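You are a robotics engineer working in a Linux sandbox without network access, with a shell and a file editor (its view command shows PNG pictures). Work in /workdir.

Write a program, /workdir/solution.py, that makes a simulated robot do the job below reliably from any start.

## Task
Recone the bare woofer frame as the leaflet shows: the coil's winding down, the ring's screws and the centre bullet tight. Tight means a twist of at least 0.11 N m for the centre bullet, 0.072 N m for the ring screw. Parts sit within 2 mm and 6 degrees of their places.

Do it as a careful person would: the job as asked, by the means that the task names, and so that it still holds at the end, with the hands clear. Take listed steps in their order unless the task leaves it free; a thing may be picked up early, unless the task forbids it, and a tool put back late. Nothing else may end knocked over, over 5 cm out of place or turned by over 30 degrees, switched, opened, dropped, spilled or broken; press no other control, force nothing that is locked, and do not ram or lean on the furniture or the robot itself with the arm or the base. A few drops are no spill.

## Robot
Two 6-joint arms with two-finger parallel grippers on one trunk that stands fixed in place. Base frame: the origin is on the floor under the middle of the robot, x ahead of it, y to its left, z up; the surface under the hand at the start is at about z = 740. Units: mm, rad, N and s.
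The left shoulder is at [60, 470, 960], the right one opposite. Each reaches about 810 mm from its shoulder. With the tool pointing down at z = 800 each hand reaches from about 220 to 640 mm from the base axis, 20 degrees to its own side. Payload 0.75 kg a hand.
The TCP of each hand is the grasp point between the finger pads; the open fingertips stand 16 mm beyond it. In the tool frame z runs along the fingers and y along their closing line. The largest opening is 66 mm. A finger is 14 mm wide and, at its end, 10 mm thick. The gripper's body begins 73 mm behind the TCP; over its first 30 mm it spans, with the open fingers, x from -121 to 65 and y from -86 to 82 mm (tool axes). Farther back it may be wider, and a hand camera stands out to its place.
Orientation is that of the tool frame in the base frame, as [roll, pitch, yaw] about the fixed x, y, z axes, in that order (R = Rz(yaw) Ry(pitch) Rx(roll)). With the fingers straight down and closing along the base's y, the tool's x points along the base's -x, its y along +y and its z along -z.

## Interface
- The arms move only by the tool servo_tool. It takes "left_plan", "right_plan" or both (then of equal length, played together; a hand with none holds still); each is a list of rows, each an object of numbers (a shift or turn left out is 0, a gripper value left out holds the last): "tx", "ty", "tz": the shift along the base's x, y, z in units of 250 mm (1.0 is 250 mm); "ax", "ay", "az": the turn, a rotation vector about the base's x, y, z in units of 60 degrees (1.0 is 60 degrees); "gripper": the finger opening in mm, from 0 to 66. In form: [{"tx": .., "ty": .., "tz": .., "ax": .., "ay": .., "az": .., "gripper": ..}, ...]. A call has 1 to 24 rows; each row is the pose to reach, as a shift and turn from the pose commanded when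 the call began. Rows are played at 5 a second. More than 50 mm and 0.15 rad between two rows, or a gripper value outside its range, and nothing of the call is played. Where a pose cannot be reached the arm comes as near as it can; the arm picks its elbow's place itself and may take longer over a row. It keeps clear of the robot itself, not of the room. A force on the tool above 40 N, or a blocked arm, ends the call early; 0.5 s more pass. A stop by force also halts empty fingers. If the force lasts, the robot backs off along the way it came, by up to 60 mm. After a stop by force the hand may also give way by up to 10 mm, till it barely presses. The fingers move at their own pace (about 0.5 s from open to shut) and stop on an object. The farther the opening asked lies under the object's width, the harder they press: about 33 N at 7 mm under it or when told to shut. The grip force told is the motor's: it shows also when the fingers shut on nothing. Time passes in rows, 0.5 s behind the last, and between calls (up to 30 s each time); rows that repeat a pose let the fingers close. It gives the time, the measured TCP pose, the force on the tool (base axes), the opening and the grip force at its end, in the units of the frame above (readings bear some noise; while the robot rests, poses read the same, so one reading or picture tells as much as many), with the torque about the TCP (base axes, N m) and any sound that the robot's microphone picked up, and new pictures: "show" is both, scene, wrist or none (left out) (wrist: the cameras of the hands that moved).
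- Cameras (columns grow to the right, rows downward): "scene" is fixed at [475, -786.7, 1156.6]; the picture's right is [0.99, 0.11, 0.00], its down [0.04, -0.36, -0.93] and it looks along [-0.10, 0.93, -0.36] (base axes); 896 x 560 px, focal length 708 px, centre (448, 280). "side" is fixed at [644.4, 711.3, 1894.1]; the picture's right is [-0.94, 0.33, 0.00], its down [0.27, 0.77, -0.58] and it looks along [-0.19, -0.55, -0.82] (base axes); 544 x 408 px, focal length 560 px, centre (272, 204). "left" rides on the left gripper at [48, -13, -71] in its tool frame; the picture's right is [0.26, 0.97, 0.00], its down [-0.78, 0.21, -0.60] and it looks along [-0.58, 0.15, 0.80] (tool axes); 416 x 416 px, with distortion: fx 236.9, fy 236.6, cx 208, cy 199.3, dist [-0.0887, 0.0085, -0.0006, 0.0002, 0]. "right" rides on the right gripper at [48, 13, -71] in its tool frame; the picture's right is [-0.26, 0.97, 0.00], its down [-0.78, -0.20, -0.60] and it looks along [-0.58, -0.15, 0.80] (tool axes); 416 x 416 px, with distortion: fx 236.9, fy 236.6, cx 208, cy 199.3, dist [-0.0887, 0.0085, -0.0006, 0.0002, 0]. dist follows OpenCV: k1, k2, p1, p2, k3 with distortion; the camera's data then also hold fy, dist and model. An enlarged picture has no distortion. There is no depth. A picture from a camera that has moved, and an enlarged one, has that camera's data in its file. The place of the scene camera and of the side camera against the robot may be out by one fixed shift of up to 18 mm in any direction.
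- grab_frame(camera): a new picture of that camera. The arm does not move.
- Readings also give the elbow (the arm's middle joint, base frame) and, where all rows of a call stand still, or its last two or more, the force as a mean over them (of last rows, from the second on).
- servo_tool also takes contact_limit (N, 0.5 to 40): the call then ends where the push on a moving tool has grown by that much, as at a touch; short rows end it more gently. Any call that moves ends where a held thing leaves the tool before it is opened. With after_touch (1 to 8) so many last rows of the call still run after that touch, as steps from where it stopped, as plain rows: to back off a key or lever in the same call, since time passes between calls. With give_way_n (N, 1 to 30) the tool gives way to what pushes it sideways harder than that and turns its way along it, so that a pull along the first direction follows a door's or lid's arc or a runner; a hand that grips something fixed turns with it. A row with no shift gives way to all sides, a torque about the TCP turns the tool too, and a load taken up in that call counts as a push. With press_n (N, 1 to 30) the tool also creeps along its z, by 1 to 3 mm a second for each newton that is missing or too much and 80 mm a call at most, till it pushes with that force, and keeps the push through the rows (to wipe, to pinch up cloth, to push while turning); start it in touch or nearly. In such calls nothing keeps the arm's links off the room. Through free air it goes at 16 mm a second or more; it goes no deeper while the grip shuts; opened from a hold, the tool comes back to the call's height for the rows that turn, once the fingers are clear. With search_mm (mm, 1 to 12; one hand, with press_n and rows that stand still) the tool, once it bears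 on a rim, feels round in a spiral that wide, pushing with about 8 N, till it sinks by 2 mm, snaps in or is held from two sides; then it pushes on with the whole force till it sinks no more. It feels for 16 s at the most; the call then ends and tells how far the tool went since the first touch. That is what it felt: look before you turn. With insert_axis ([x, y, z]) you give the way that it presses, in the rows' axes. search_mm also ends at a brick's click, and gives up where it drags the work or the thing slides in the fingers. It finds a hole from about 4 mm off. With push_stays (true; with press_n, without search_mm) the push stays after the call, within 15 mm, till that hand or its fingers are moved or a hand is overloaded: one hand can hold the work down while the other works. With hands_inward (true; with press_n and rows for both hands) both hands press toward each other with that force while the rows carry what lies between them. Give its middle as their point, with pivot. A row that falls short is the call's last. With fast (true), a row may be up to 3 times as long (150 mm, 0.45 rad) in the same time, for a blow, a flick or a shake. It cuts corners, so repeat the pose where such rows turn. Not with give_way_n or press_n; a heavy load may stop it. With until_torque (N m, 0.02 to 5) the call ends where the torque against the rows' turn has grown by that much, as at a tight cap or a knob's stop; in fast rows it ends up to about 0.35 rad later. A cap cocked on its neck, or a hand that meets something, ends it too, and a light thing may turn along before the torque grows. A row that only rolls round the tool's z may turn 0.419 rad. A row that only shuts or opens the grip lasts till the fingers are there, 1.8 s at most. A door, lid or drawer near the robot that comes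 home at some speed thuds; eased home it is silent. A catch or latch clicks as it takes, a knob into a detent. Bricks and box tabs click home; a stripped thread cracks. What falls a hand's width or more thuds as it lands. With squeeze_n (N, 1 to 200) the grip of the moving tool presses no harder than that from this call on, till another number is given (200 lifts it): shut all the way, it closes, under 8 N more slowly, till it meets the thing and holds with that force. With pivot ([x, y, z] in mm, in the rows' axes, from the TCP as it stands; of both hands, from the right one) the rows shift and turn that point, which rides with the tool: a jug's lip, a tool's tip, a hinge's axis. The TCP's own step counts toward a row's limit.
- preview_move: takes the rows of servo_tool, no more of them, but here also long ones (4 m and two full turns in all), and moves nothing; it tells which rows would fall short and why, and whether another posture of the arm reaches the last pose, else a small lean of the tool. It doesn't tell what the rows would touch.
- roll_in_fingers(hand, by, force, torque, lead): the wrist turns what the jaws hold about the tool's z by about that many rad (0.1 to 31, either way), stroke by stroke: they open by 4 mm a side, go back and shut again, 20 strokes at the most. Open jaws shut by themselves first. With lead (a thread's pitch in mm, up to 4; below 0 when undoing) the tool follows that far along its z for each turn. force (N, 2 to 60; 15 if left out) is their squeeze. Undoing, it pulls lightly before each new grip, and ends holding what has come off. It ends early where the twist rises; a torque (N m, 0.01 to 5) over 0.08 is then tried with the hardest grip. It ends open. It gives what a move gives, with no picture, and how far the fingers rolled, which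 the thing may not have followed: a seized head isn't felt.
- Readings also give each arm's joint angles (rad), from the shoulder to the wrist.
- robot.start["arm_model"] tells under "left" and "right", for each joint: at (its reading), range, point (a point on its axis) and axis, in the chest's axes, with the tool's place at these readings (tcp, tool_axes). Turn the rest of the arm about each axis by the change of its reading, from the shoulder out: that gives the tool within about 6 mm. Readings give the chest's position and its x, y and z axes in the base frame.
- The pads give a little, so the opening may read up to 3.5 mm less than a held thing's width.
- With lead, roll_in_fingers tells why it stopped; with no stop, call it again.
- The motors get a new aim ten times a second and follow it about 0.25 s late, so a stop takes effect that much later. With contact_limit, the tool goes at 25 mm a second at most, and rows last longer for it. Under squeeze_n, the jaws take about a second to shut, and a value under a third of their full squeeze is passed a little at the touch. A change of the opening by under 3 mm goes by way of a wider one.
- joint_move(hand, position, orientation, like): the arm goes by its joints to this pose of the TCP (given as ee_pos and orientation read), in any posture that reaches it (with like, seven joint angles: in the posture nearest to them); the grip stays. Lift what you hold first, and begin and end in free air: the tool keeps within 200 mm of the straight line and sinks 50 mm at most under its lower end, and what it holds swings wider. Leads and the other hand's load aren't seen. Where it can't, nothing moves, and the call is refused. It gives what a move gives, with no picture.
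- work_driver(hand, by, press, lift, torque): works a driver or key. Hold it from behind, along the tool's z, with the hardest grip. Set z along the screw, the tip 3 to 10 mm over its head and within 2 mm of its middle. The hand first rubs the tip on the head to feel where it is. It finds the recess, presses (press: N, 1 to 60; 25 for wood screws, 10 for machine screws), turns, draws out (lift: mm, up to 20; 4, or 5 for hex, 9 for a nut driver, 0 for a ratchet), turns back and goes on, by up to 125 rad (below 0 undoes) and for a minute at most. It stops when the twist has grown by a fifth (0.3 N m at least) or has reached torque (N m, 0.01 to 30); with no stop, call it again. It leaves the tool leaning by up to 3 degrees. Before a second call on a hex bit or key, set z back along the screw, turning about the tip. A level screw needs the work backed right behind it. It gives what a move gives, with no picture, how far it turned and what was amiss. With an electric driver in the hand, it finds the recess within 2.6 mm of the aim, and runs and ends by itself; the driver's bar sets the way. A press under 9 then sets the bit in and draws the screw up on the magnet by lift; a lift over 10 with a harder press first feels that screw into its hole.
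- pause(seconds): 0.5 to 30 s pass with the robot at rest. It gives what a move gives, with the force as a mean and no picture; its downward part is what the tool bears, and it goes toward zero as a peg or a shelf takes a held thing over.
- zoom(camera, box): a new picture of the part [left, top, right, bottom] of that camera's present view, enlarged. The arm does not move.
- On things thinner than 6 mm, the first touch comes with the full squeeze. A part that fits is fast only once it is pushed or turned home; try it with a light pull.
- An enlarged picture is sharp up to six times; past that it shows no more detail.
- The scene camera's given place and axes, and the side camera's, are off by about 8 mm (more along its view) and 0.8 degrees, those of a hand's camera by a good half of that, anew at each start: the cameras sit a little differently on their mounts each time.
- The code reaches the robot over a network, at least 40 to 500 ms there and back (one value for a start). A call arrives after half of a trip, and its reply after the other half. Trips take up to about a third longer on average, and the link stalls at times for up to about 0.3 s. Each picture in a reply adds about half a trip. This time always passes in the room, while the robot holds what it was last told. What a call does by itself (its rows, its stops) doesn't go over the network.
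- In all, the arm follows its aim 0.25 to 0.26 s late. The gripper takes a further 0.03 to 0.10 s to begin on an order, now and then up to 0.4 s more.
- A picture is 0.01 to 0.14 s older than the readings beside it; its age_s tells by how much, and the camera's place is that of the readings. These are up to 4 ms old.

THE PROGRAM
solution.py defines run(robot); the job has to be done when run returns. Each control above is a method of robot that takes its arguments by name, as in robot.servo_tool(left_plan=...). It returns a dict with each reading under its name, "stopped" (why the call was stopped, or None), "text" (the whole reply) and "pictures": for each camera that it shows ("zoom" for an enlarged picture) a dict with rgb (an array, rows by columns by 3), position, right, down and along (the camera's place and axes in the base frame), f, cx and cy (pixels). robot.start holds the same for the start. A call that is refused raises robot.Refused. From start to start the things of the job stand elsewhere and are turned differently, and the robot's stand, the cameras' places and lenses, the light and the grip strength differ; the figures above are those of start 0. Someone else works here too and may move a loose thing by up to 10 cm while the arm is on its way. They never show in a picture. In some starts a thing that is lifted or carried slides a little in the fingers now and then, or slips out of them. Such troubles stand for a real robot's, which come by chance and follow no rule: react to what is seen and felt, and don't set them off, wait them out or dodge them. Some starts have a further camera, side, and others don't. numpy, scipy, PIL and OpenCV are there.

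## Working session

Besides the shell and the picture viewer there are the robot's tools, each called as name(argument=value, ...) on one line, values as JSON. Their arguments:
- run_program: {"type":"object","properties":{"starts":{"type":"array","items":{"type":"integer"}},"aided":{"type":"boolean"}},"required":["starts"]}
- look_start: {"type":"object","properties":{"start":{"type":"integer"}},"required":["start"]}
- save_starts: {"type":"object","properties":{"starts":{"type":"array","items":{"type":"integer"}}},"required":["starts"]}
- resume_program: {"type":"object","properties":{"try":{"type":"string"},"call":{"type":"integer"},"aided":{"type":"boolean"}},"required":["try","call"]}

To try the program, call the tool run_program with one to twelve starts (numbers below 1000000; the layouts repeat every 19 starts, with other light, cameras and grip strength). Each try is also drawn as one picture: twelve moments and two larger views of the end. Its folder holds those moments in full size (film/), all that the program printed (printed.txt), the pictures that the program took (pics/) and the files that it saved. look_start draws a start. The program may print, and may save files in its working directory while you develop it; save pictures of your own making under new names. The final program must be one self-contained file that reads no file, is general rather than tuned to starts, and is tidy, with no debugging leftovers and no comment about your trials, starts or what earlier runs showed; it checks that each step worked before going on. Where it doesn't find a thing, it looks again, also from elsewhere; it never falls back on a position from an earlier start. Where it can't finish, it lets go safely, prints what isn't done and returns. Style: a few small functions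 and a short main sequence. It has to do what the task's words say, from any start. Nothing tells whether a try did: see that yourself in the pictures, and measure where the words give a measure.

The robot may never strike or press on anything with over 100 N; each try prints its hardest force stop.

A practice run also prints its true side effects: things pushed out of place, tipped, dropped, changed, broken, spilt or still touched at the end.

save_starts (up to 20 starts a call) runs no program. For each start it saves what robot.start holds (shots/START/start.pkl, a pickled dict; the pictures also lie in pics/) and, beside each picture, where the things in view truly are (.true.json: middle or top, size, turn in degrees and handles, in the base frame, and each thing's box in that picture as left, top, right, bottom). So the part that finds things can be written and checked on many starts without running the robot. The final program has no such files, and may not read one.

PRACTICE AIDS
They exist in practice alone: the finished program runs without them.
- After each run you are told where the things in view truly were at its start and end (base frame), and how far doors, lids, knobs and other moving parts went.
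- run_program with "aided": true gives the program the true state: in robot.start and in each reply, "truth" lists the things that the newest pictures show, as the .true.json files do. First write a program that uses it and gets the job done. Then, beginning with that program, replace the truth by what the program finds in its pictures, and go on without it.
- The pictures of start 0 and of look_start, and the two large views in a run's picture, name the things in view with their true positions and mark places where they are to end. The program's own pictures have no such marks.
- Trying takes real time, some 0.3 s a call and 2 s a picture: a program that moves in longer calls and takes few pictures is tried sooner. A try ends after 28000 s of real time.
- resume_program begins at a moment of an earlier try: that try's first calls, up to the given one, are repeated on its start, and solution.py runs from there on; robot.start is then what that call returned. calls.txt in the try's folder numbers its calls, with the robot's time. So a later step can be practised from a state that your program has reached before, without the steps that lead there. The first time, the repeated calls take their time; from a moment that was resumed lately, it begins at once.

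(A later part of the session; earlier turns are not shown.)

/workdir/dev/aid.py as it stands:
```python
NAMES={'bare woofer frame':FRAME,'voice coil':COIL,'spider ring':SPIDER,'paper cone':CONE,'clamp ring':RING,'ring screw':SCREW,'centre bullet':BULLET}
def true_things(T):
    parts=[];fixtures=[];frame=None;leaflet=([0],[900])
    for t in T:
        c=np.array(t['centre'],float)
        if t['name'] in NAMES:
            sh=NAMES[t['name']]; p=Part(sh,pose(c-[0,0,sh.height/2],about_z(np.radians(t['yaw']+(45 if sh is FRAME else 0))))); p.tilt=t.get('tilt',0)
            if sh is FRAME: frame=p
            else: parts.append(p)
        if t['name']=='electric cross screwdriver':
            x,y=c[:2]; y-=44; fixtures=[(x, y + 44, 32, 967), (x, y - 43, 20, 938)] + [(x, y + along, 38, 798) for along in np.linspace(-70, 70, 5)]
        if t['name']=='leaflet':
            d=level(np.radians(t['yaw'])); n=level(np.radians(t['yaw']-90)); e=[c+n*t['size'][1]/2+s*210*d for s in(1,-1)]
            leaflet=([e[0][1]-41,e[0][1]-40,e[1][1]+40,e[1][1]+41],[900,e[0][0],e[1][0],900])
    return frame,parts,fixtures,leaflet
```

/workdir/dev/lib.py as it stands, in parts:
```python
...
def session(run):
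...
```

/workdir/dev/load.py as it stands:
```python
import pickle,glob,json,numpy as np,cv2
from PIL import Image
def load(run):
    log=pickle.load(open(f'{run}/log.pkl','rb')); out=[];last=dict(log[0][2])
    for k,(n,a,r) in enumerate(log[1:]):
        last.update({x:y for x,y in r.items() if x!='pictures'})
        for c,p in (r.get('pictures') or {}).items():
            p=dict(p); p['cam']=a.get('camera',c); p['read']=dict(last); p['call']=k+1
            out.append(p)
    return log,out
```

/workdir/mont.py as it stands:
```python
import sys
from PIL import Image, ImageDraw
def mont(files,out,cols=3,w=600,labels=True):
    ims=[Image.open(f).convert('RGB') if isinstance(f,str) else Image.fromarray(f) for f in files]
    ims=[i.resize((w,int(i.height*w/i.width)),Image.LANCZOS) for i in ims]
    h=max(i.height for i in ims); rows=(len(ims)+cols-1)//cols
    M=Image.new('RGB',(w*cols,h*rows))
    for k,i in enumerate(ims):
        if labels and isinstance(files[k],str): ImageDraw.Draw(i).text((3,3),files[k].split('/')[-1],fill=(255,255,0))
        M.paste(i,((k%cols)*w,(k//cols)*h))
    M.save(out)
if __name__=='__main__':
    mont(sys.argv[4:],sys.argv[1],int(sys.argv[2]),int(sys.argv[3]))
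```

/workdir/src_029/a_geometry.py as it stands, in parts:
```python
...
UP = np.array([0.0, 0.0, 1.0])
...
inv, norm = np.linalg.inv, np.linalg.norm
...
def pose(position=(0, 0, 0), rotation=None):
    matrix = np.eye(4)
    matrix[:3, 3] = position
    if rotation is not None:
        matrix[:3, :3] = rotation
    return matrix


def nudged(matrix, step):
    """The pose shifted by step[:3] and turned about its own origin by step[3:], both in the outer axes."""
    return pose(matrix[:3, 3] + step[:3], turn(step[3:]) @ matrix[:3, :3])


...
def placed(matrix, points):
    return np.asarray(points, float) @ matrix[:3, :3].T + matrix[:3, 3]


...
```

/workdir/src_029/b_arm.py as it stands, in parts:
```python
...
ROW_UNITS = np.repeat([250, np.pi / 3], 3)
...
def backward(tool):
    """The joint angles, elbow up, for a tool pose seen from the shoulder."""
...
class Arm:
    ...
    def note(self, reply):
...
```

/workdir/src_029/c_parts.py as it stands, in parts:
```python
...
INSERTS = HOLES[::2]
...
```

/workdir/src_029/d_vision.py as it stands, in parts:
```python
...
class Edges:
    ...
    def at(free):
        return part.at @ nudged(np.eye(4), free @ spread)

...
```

View /workdir/v/a.png

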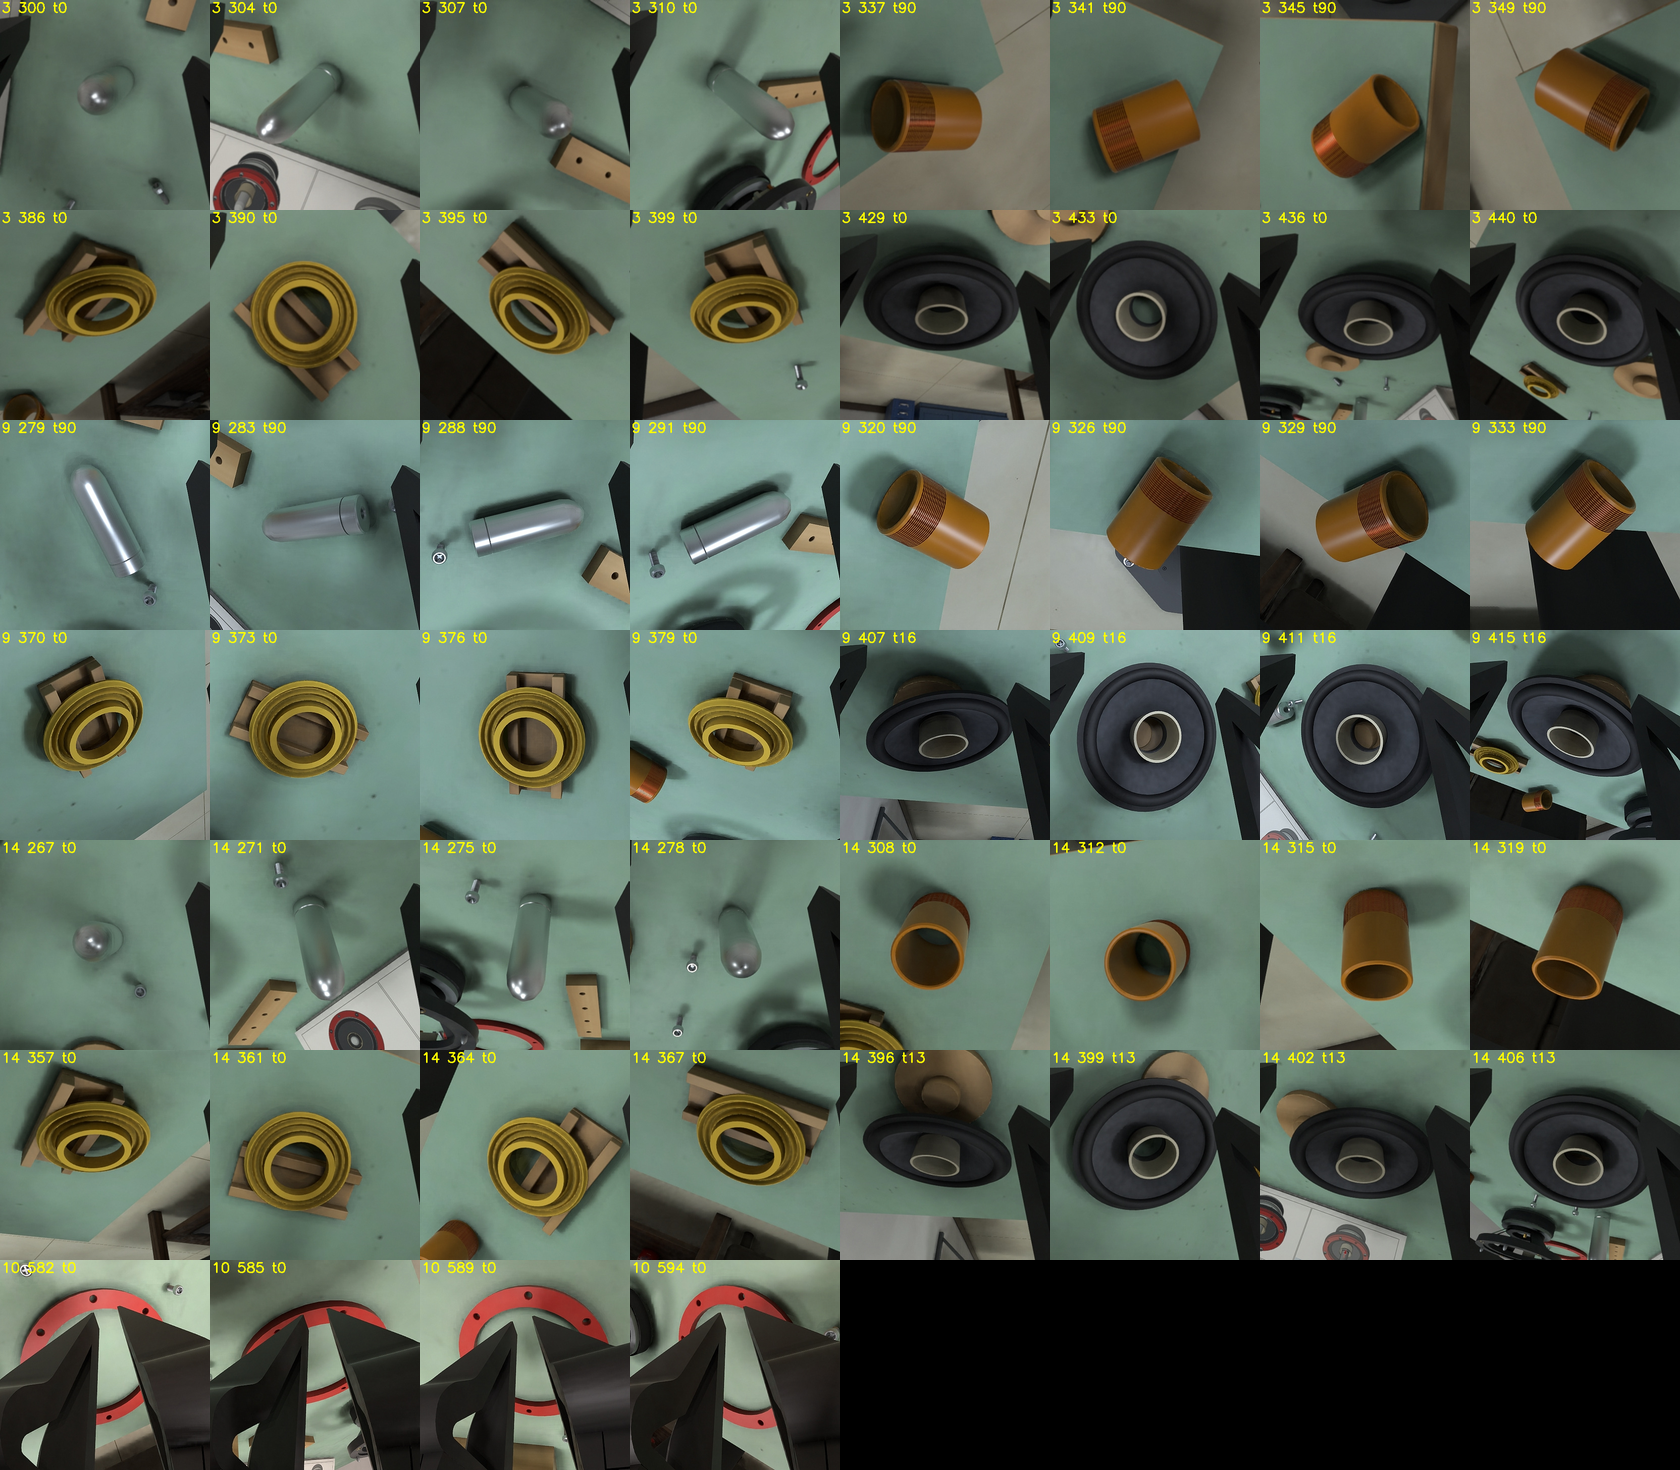

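```bash
cd /workdir && for r in 1 2 4 5 6 7 8 12; do echo == $r; grep -E "gauge_grip screw|< lower|ST seated|< plan" runs/029_start$r/out.txt | awk '/< plan/{printf "\n%s %s ",$3,$(NF-4)} /gauge_grip screw/{s=$0; sub(/.*screw \[[0-9, ]+\] /,"",s); sub(/ at .*/,"",s); gsub(/ +/," ",s); printf "%s | ",s} /< lower/{printf "L%s || ",$3}' | cut -c1-260; echo; done; python3 - <<'E'
import pickle
L=pickle.load(open('/workdir/dev/layouts.pkl','rb'))
print([(t['name'],t['size'],t['centre'][2]) for t in L[0]])
print([[t.get('tilt') for t in L[k] if t['name'] in('voice coil','centre bullet')] for k in range(19)])
E
```

```text
== 1

right 0 L2.28 || 
left 0 [ 2. -0.13 -0.02] [ 0.8 -0.5 -0. ] 0.56 | [ 0.02 -0.55 -0.01] [-1. -1.3 -0. ] 0.98 | [ 0.25 -0.49 -0. ] [-0.9 -1.4 -0. ] 0.81 | L-0.66 || 
right 8 [ 0.08 -0.87 -0.09] [-1.5 0.9 -0. ] 0.72 | [ 0.55 -0.26 0. ] [-0.3 -0.3 -0.1] 0.71 | [1.14 0.46 0.12] [ 1. -1.9 -0.2] 0.77 | L-0.67 || 
left 8 [ 0.95 -1.48 0.23] [1.9 0.5 0. ] 0.74 | [ 0.86 -0.85 0.15] [1.6 1.1 0.1] 0.73 | [ 2.47 -1.53 0.41] [1.7 0. 0.2] 0.46 | L-0.39 || 

== 2

right 24 L0.99 || 
left 0 [ 0.83 -0.36 -0. ] [-1.2 -2.1 0. ] 0.82 | [ 0.95 0.04 -0. ] [-0.6 -0.2 0. ] 0.56 | [ 0.14 1.03 -0.01] [2.9 0.9 0. ] 0.86 | L-0.71 || 
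left 0 [-0.33 0.03 -0. ] [ 0.5 1.4 -0. ] 0.9 | [ 0.34 -0.41 -0.01] [-1.8 -0.3 -0. ] 0.83 | [0.45 1.19 0.02] [ 1.1 -0. 0. ] 0.76 | L-0.81 || 
right 16 [ 0.7 -0.2 0.19] [-1.3 1.1 -0.3] 0.79 | [0.41 0.55 0.18] [ 0.9 -2.1 -0.4] 0.88 | [ 0.8 -0.03 0.1 ] [-0.7 -1.2 -0.4] 0.78 | L8.77 || [ 0.31 -0.69 -0.13] [-2.5 0.5 -0.2] 0.94 | [ 0.28 -0.48 -0.08] [ 0.5 -0.6 -0.1] 0.82 | L8.82 || [ 0.1 -0.87 -0.2 ] [-2.

== 4

right 0 L0.52 || 
right 16 [0.34 0.47 0.16] [ 2.3 -0. 0.4] 0.98 | [0.62 0.72 0.25] [ 2.2 -0.4 0.3] 0.89 | [0.39 0.1 0.09] [ 2.4 -0.4 0.3] 0.98 | L-1.1 || 
right 8 [ 1.44 -0.09 -0.05] [0.2 0.3 0. ] 0.77 | [2.28 1.06 0.29] [-0.6 0.2 -0. ] 0.63 | [ 0.96 -0.15 0.06] [ 2. -1.1 0. ] 0.71 | L-0.31 || 
left 0 [-0.03 -1.01 0.01] [-1.4 -0.3 -0. ] 0.88 | [ 2.11 -0.78 0.02] [1.3 0.5 0. ] 0.45 | [ 0.09 1.42 -0.03] [-0.1 0.1 -0. ] 0.75 | L-0.71 || 

== 5

right 0 L0.47 || 
right 16 [ 0.75 -0.71 -0.03] [0.4 0.4 0.2] 0.62 | [-0.18 -0.14 -0.06] [-1.6 0.5 -0.2] 0.8 | [-0.24 -0.51 -0.17] [-1.7 -0.3 -0.4] 0.8 | L-0.11 || 
left 8 [ 0.44 1.77 -0.06] [-0. -0.9 0. ] 0.44 | [ 0.05 0.14 -0.01] [-1.9 -0.6 -0.1] 0.94 | [ 0.63 0.69 -0.01] [ 0.1 0.2 -0. ] 0.58 | L-0.29 || 
left 16 [ 0.34 0.87 -0.07] [0.9 0.7 0.1] 0.44 | [ 0.26 -0.3 0.11] [-1.6 -1.5 0.1] 0.95 | [ 0.51 0.63 -0.07] [-0.2 -0.6 0.1] 0.81 | L8.21 || [ 0.37 0.56 -0.08] [1.9 0.6 0.1] 0.66 | [ 0.36 0.37 -0.03] [1.2 0.2 0.1] 0.75 | L8.22 || [0.66 0.08 0.08] [1.7 1. 0. ] 0

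== 6

right 0 L0.64 || 
right 24 [1.89 0.27 0.78] [-0.7 1.2 0. ] 0.67 | [-0.29 -0.38 -0.2 ] [-0.3 -1.9 -0.6] 0.95 | [ 0.28 -0.39 -0. ] [-0.4 -2. -0.7] 0.89 | L-0.76 || 
right 8 [ 0.05 1.2 -0.01] [-0.9 0.8 0.1] 0.58 | [ 0.06 -1.33 -0.12] [-0.2 1.5 0.1] 0.8 | [ 0.45 -0.98 -0.05] [0.4 0.2 0.1] 0.69 | L8.53 || [ 0.38 -1.02 -0.06] [-0.3 0.9 0.1] 0.77 | [ 0.71 -0.64 0.01] [ 0.4 -0.3 0. ] 0.75 | L8.43 || [-0.17 -1.61 -0.16] [-0.9 0.
right 8 
right 8 
right 8 

== 7

right 0 L0.68 || 
right 8 [ 0.52 -1.2 -0.06] [0.6 0.8 0.1] 0.54 | [ 0.72 -0.85 -0.01] [0.4 1. 0.1] 0.55 | [ 1.76 -0.32 0.13] [0.6 0.6 0.1] 0.58 | L-0.92 || 
left 32 [-0.22 -0.68 0.29] [-0.4 0.9 -0. ] 0.86 | [ 1.77 -0.99 1.11] [ 0.5 1. -0.4] 0.77 | [1.42 0.15 0.46] [ 1. 1.6 -0.4] 0.68 | L0.98 || 
left 0 [ 1.29 -1.64 0.03] [-2.2 0.1 -0. ] 0.8 | [ 1.51 -1.79 0.04] [-1.6 -0.5 -0. ] 0.82 | [ 1.41 -1.17 0.04] [-2. -0.6 -0. ] 0.82 | L8.87 || [ 1.26 -1.03 0. ] [0.9 0.9 0. ] 0.87 | [ 1.4 -0.57 0.03] [ 0.4 1.5 -0. ] 0.85 | L8.68 || [ 0.63 -0.4 0. ] [2.2 1.6 0. 

== 8

right 0 L2.45 || 
right 0 [ 0.71 -0.96 0. ] [-0.3 0.9 -0. ] 0.7 | [ 0.88 0.9 -0. ] [ 0.8 -1.4 0. ] 0.88 | [ 0.31 -0.13 0. ] [ 0.9 -1.5 -0. ] 0.94 | L-0.38 || 
right 0 [-0.01 -1.13 -0. ] [ 0.4 1.3 -0. ] 0.62 | [-0.26 0.73 0. ] [1.5 0.9 0. ] 0.96 | [-0.52 0.54 -0. ] [1.7 0.1 0. ] 0.96 | L8.63 || [ 0.08 -0.63 -0. ] [ 0.5 0.2 -0. ] 0.64 | [ 0.36 -0.46 0. ] [0.7 0.1 0. ] 0.58 | L8.48 || [ 0.65 0.43 -0.01] [ 0.6 0.1 -0. ]

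== 12

right 0 L0.28 || 
right 0 [ 1.65 -0.12 0. ] [-0.8 1.3 0. ] 0.65 | [0.73 0.1 0. ] [ 1.4 -1.6 -0. ] 0.7 | [ 1.04 -0.03 0. ] [-0.3 -2.3 -0. ] 0.76 | L8.76 || [ 1.14 0.38 -0.01] [ 1.3 -1.6 0. ] 0.7 | [1.22 0.12 0. ] [ 1.3 -1.5 -0. ] 0.76 | L-0.48 || 
right 16 [1.01 0.51 0.29] [0. 0.2 0. ] 0.73 | [ 1.2 -0.74 0.01] [-0.7 0.4 0. ] 0.51 | [0.74 0.12 0.15] [-1.6 0.4 -0.2] 0.75 | L-0.49 || 
Traceback (most recent call last):
  File "<stdin>", line 3, in <module>
KeyError: 'size'
```

```bash
cd /workdir && cat > dev/q37.py <<'E'
# exact command minus joints against the lag from the force reading
exec(open('/workdir/dev/lib.py').read())
for run in sys.argv[1:]:
    log,arms,F,V,tags=session(run); cmd=None; D={}
    def flush():
        for k,d in D.items():
            d=np.array(d)*1000
            if len(d)>4: print(run,k,len(d),'true lag',d[:,0].mean(0).round()[:5],d[:,0].std(0).round()[:5],'true-read',(d[:,0]-d[:,1]).mean(0).round()[:5],(d[:,0]-d[:,1]).std(0).round(1)[:5])
        D.clear()
    for c,(n,k,r) in enumerate(log):
        if n=='joint_move':
            flush(); a=arms[k['hand']]; cmd=pose(np.array(k['position'])-a.shoulder,Rotation.from_euler('xyz',k['orientation']).as_matrix()); name=a.name
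        elif n=='servo_tool' and cmd is not None and name+'_plan' in k:
            rows=k[name+'_plan']; last=np.array([rows[-1].get(x,0) for x in('tx','ty','tz','ax','ay','az')])*ROW_UNITS; cmd=nudged(cmd,last); a.note(r)
            if r['stopped'] or norm(last[:3])>45: cmd=None; flush(); continue
            D.setdefault('grip' if len(rows)==2 else 'hover' if len(rows)==3 else 'roll',[]).append((backward(cmd)-a.q,a.lag))
    flush()
E
python3 dev/q37.py 029_start4 029_start2 029_start12 029_start8 029_start10
```

```text
029_start4 roll 9 true lag [ -0. -21.  -7.   1.  -1.] [2. 6. 2. 2. 2.] true-read [  0. -24.  -8.   0.   1.] [1.4 2.8 5.2 2.3 3.8]
029_start4 hover 24 true lag [  1. -28.  -6.   0.  -1.] [1. 5. 6. 2. 5.] true-read [  1. -23.  -5.  -0.  -1.] [1.2 5.1 5.9 2.6 5.2]
029_start4 grip 6 true lag [  1. -27.  -5.   1.  -2.] [1. 3. 4. 2. 3.] true-read [  1. -30.  -5.  -1.  -3.] [1.6 4.5 4.7 1.8 5.4]
029_start4 hover 5 true lag [ -1. -28.  -5.   0.  -4.] [1. 2. 3. 1. 1.] true-read [ -0. -23.  -5.  -2.  -3.] [1.4 4.  5.6 1.8 3. ]
029_start4 roll 23 true lag [ -0. -27.  -5.   1.  -2.] [1. 3. 5. 2. 3.] true-read [ -0. -26.  -4.   2.  -1.] [1.7 6.1 4.4 2.6 3.9]
029_start4 hover 25 true lag [  0. -29.  -5.   0.  -1.] [1. 4. 5. 1. 3.] true-read [  0. -21.  -5.   1.  -1.] [1.4 3.  4.9 2.4 4.1]
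029_start4 grip 13 true lag [ -0. -28.  -7.   0.  -0.] [1. 2. 2. 1. 3.] true-read [ -1. -25.  -8.   2.   1.] [1.3 5.6 4.  2.3 3.9]
029_start2 roll 23 true lag [ -1. -27.  -6.  -0.   1.] [1. 6. 2. 2. 2.] true-read [ -1. -22.  -8.  -0.   3.] [1.1 5.  3.7 2.4 3.8]
029_start2 hover 28 true lag [  0. -28.  -5.  -0.  -1.] [1. 3. 4. 2. 3.] true-read [ -0. -22.  -5.  -2.  -1.] [1.5 3.6 4.9 2.5 4.9]
029_start2 grip 13 true lag [ -0. -28.  -5.   0.  -1.] [1. 3. 2. 2. 3.] true-read [ -0. -28.  -8.  -1.   0.] [1.5 5.1 4.1 2.7 5.7]
029_start2 roll 6 true lag [  0. -25.  -6.  -1.   2.] [2. 2. 1. 1. 2.] true-read [  0. -21.  -9.  -1.   3.] [1.1 3.8 3.7 2.2 4.7]
029_start2 hover 16 true lag [  0. -27.  -4.  -1.  -2.] [1. 4. 4. 3. 3.] true-read [  0. -21.  -3.  -2.  -2.] [1.  2.5 2.8 2.8 3.6]
029_start2 grip 5 true lag [  1. -24.  -4.  -1.  -2.] [0. 5. 3. 2. 3.] true-read [  2. -24.  -5.  -3.  -3.] [0.5 4.2 3.2 1.3 1.7]
029_start2 roll 5 true lag [  2. -23.  -7.  -2.  -2.] [ 1. 10.  3.  3.  1.] true-read [  0. -22.  -9.  -1.   0.] [1.7 4.1 3.2 2.5 1.2]
029_start2 hover 14 true lag [ -0. -26.  -4.  -2.  -2.] [2. 3. 3. 2. 3.] true-read [ -1. -21.  -5.  -0.  -1.] [1.3 3.2 2.8 2.4 3.4]
029_start2 roll 22 true lag [  0. -25.  -5.  -1.  -1.] [1. 2. 2. 2. 3.] true-read [  0. -22.  -5.  -1.  -1.] [1.2 4.1 5.5 2.6 5.3]
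029_start2 grip 11 true lag [ -0. -25.  -5.  -0.  -1.] [1. 3. 3. 2. 3.] true-read [ -1. -24.  -7.   1.   1.] [1.5 4.  3.4 2.  4. ]
029_start2 hover 24 true lag [ -0. -26.  -4.  -0.  -1.] [1. 2. 4. 2. 3.] true-read [  0. -18.  -5.   0.   0.] [1.2 2.5 3.6 2.3 3.9]
029_start2 hover 6 true lag [ -0. -25.  -3.  -0.  -3.] [1. 4. 4. 2. 3.] true-read [ -0. -19.  -3.   1.  -4.] [0.8 3.5 4.6 2.4 6.1]
029_start12 roll 25 true lag [  0. -26.  -6.   2.  -0.] [1. 3. 4. 2. 3.] true-read [  0. -23.  -7.   1.   1.] [1.2 4.8 3.6 2.6 3.8]
029_start12 hover 16 true lag [ -0. -27.  -6.   2.   0.] [1. 4. 5. 2. 6.] true-read [ -1. -21.  -6.   2.   0.] [1.  4.1 6.  2.8 6.4]
029_start12 grip 14 true lag [  0. -26.  -6.   1.   0.] [1. 1. 2. 2. 2.] true-read [ -0. -28.  -6.   3.   0.] [1.  6.  3.5 1.9 4.8]
029_start12 hover 5 true lag [  0. -24.  -5.   2.  -1.] [2. 4. 3. 2. 3.] true-read [  1. -19.  -5.   1.  -0.] [1.3 2.8 3.4 2.7 3.8]
029_start8 roll 25 true lag [ -0. -24.  -5.   1.   0.] [1. 4. 4. 2. 4.] true-read [  0. -22.  -6.   0.   1.] [1.1 5.8 4.5 2.2 5.9]
029_start8 hover 44 true lag [ -0. -25.  -5.   1.   0.] [1. 3. 4. 3. 3.] true-read [ -0. -18.  -5.   1.   1.] [1.6 2.9 4.3 2.5 4.9]
029_start8 grip 16 true lag [ -0. -25.  -5.   2.  -0.] [1. 3. 4. 2. 3.] true-read [  0. -24.  -6.   1.   0.] [1.4 6.7 4.5 3.6 5.8]
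029_start10 roll 15 true lag [ -0. -27.  -4.   1.  -0.] [2. 4. 4. 2. 3.] true-read [ -0. -26.  -3.  -1.   1.] [2.  7.8 4.9 3.7 5.1]
029_start10 hover 23 true lag [  1. -29.  -5.  -0.  -1.] [2. 3. 6. 2. 6.] true-read [  0. -21.  -3.  -0.  -1.] [1.5 2.9 5.4 2.  5.1]
029_start10 grip 9 true lag [  0. -29.  -4.   0.  -0.] [1. 1. 5. 2. 4.] true-read [  0. -30.  -3.  -1.  -2.] [1.6 8.  5.3 2.8 6.6]
029_start10 hover 5 true lag [ -1. -31.  -6.   1.   2.] [1. 1. 5. 2. 3.] true-read [ -1. -22.  -7.   0.   3.] [1.5 5.4 9.  2.5 6.2]
```

```bash
cd /workdir && cat > dev/q38.py <<'E'
exec(open('/workdir/dev/lib.py').read())
L=pickle.load(open('/workdir/dev/layouts.pkl','rb'))
print([(t['name'],t.get('size'),t.get('centre',[0,0,0])[2]) for t in L[0]])
print([[t.get('tilt') for t in L[k] if t['name'] in('voice coil','centre bullet')] for k in range(19)])
for k in range(19):
    F,P,fx,lf=true_things(L[k]); S=[np.array([60,s*470,960.]) for s in(1,-1)]
    W=placed(F.at,np.vstack([INSERTS,[0,0,0]])+(75+216)*UP)
    print(k,F.at[:2,3],[int(min(norm(w-s) for s in S)) for w in W],[(p.shape.name[:2],int(min(norm(p.at[:3,3]+(p.shape.grip_height+216)*UP-s) for s in S))) for p in P if min(norm(p.at[:3,3]+(p.shape.grip_height+216)*UP-s) for s in S)>590])
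E
python3 dev/q38.py
```

```text
[('bare woofer frame', [149.0, 149.0, 72.0], 776.0), ('voice coil', [29.0, 29.0, 40.0], 760.0), ('spider ring', [58.0, 58.0, 8.0], 754.0), ('paper cone', [123.0, 123.0, 28.0], 754.0), ('clamp ring', [150.0, 150.0, 8.0], 744.0), ('centre bullet', [23.0, 23.0, 74.0], 777.0), ('ring screw', [9.0, 9.0, 18.0], 749.0), ('ring screw', [9.0, 9.0, 18.0], 749.0), ('ring screw', [9.0, 9.0, 18.0], 749.0), ('ring screw', [9.0, 9.0, 18.0], 749.0), ('electric cross screwdriver', [42.0, 42.0, 134.0], 899.0), ('way bar (green end pushed in: it drives in; red: o', None, 848.0), ('cross screwdriver', [32.0, 28.0, 190.0], 841.0), ('electric cross screwdriver shaft', None, 795.0)]
[[0, 0], [0, 0], [0, 0], [0, 0], [0, 0], [0, 0], [0, 0], [0, 0], [0, 0], [0, 0], [0, 0], [0, 0], [0, 0], [0, 0], [0, 0], [0, 0], [0, 0], [0, 0], [0, 0]]
0 [360. -36.] [531, 572, 529, 465, 532] [('bu', 617), ('sc', 609)]
1 [359.  81.] [562, 505, 428, 495, 495] [('sc', 642)]
2 [371. 114.] [490, 544, 474, 411, 478] [('sc', 602)]
3 [395. -33.] [544, 487, 558, 590, 555] [('bu', 675), ('sc', 602)]
4 [412.  29.] [611, 560, 502, 547, 568] [('bu', 655), ('sc', 650)]
5 [373.  53.] [593, 525, 459, 535, 526] [('bu', 624), ('sc', 647), ('sc', 619)]
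6 [ 415. -112.] [511, 576, 516, 441, 509] [('bu', 644), ('sc', 634), ('sc', 617), ('sc', 642)]
7 [351. -48.] [532, 451, 510, 582, 517] []
8 [365. -76.] [521, 437, 493, 569, 503] [('co', 625), ('bu', 618)]
9 [368. -18.] [543, 570, 515, 485, 551] [('bu', 636)]
10 [377.  22.] [582, 542, 487, 523, 553] []
11 [343.  54.] [524, 574, 500, 442, 508] [('sc', 666)]
12 [331. -43.] [507, 561, 522, 443, 510] [('co', 634), ('bu', 602), ('sc', 616)]
13 [385. -21.] [493, 547, 588, 526, 558] [('bu', 716), ('sc', 609), ('sc', 670)]
14 [366. -10.] [567, 507, 492, 543, 557] [('bu', 619)]
15 [356. 131.] [446, 390, 474, 521, 455] [('sc', 650)]
16 [406.  19.] [535, 610, 552, 510, 572] []
17 [403. -22.] [591, 538, 501, 568, 568] [('co', 671), ('sc', 662)]
18 [359.   1.] [559, 493, 499, 542, 560] [('sc', 612), ('sc', 623)]
```

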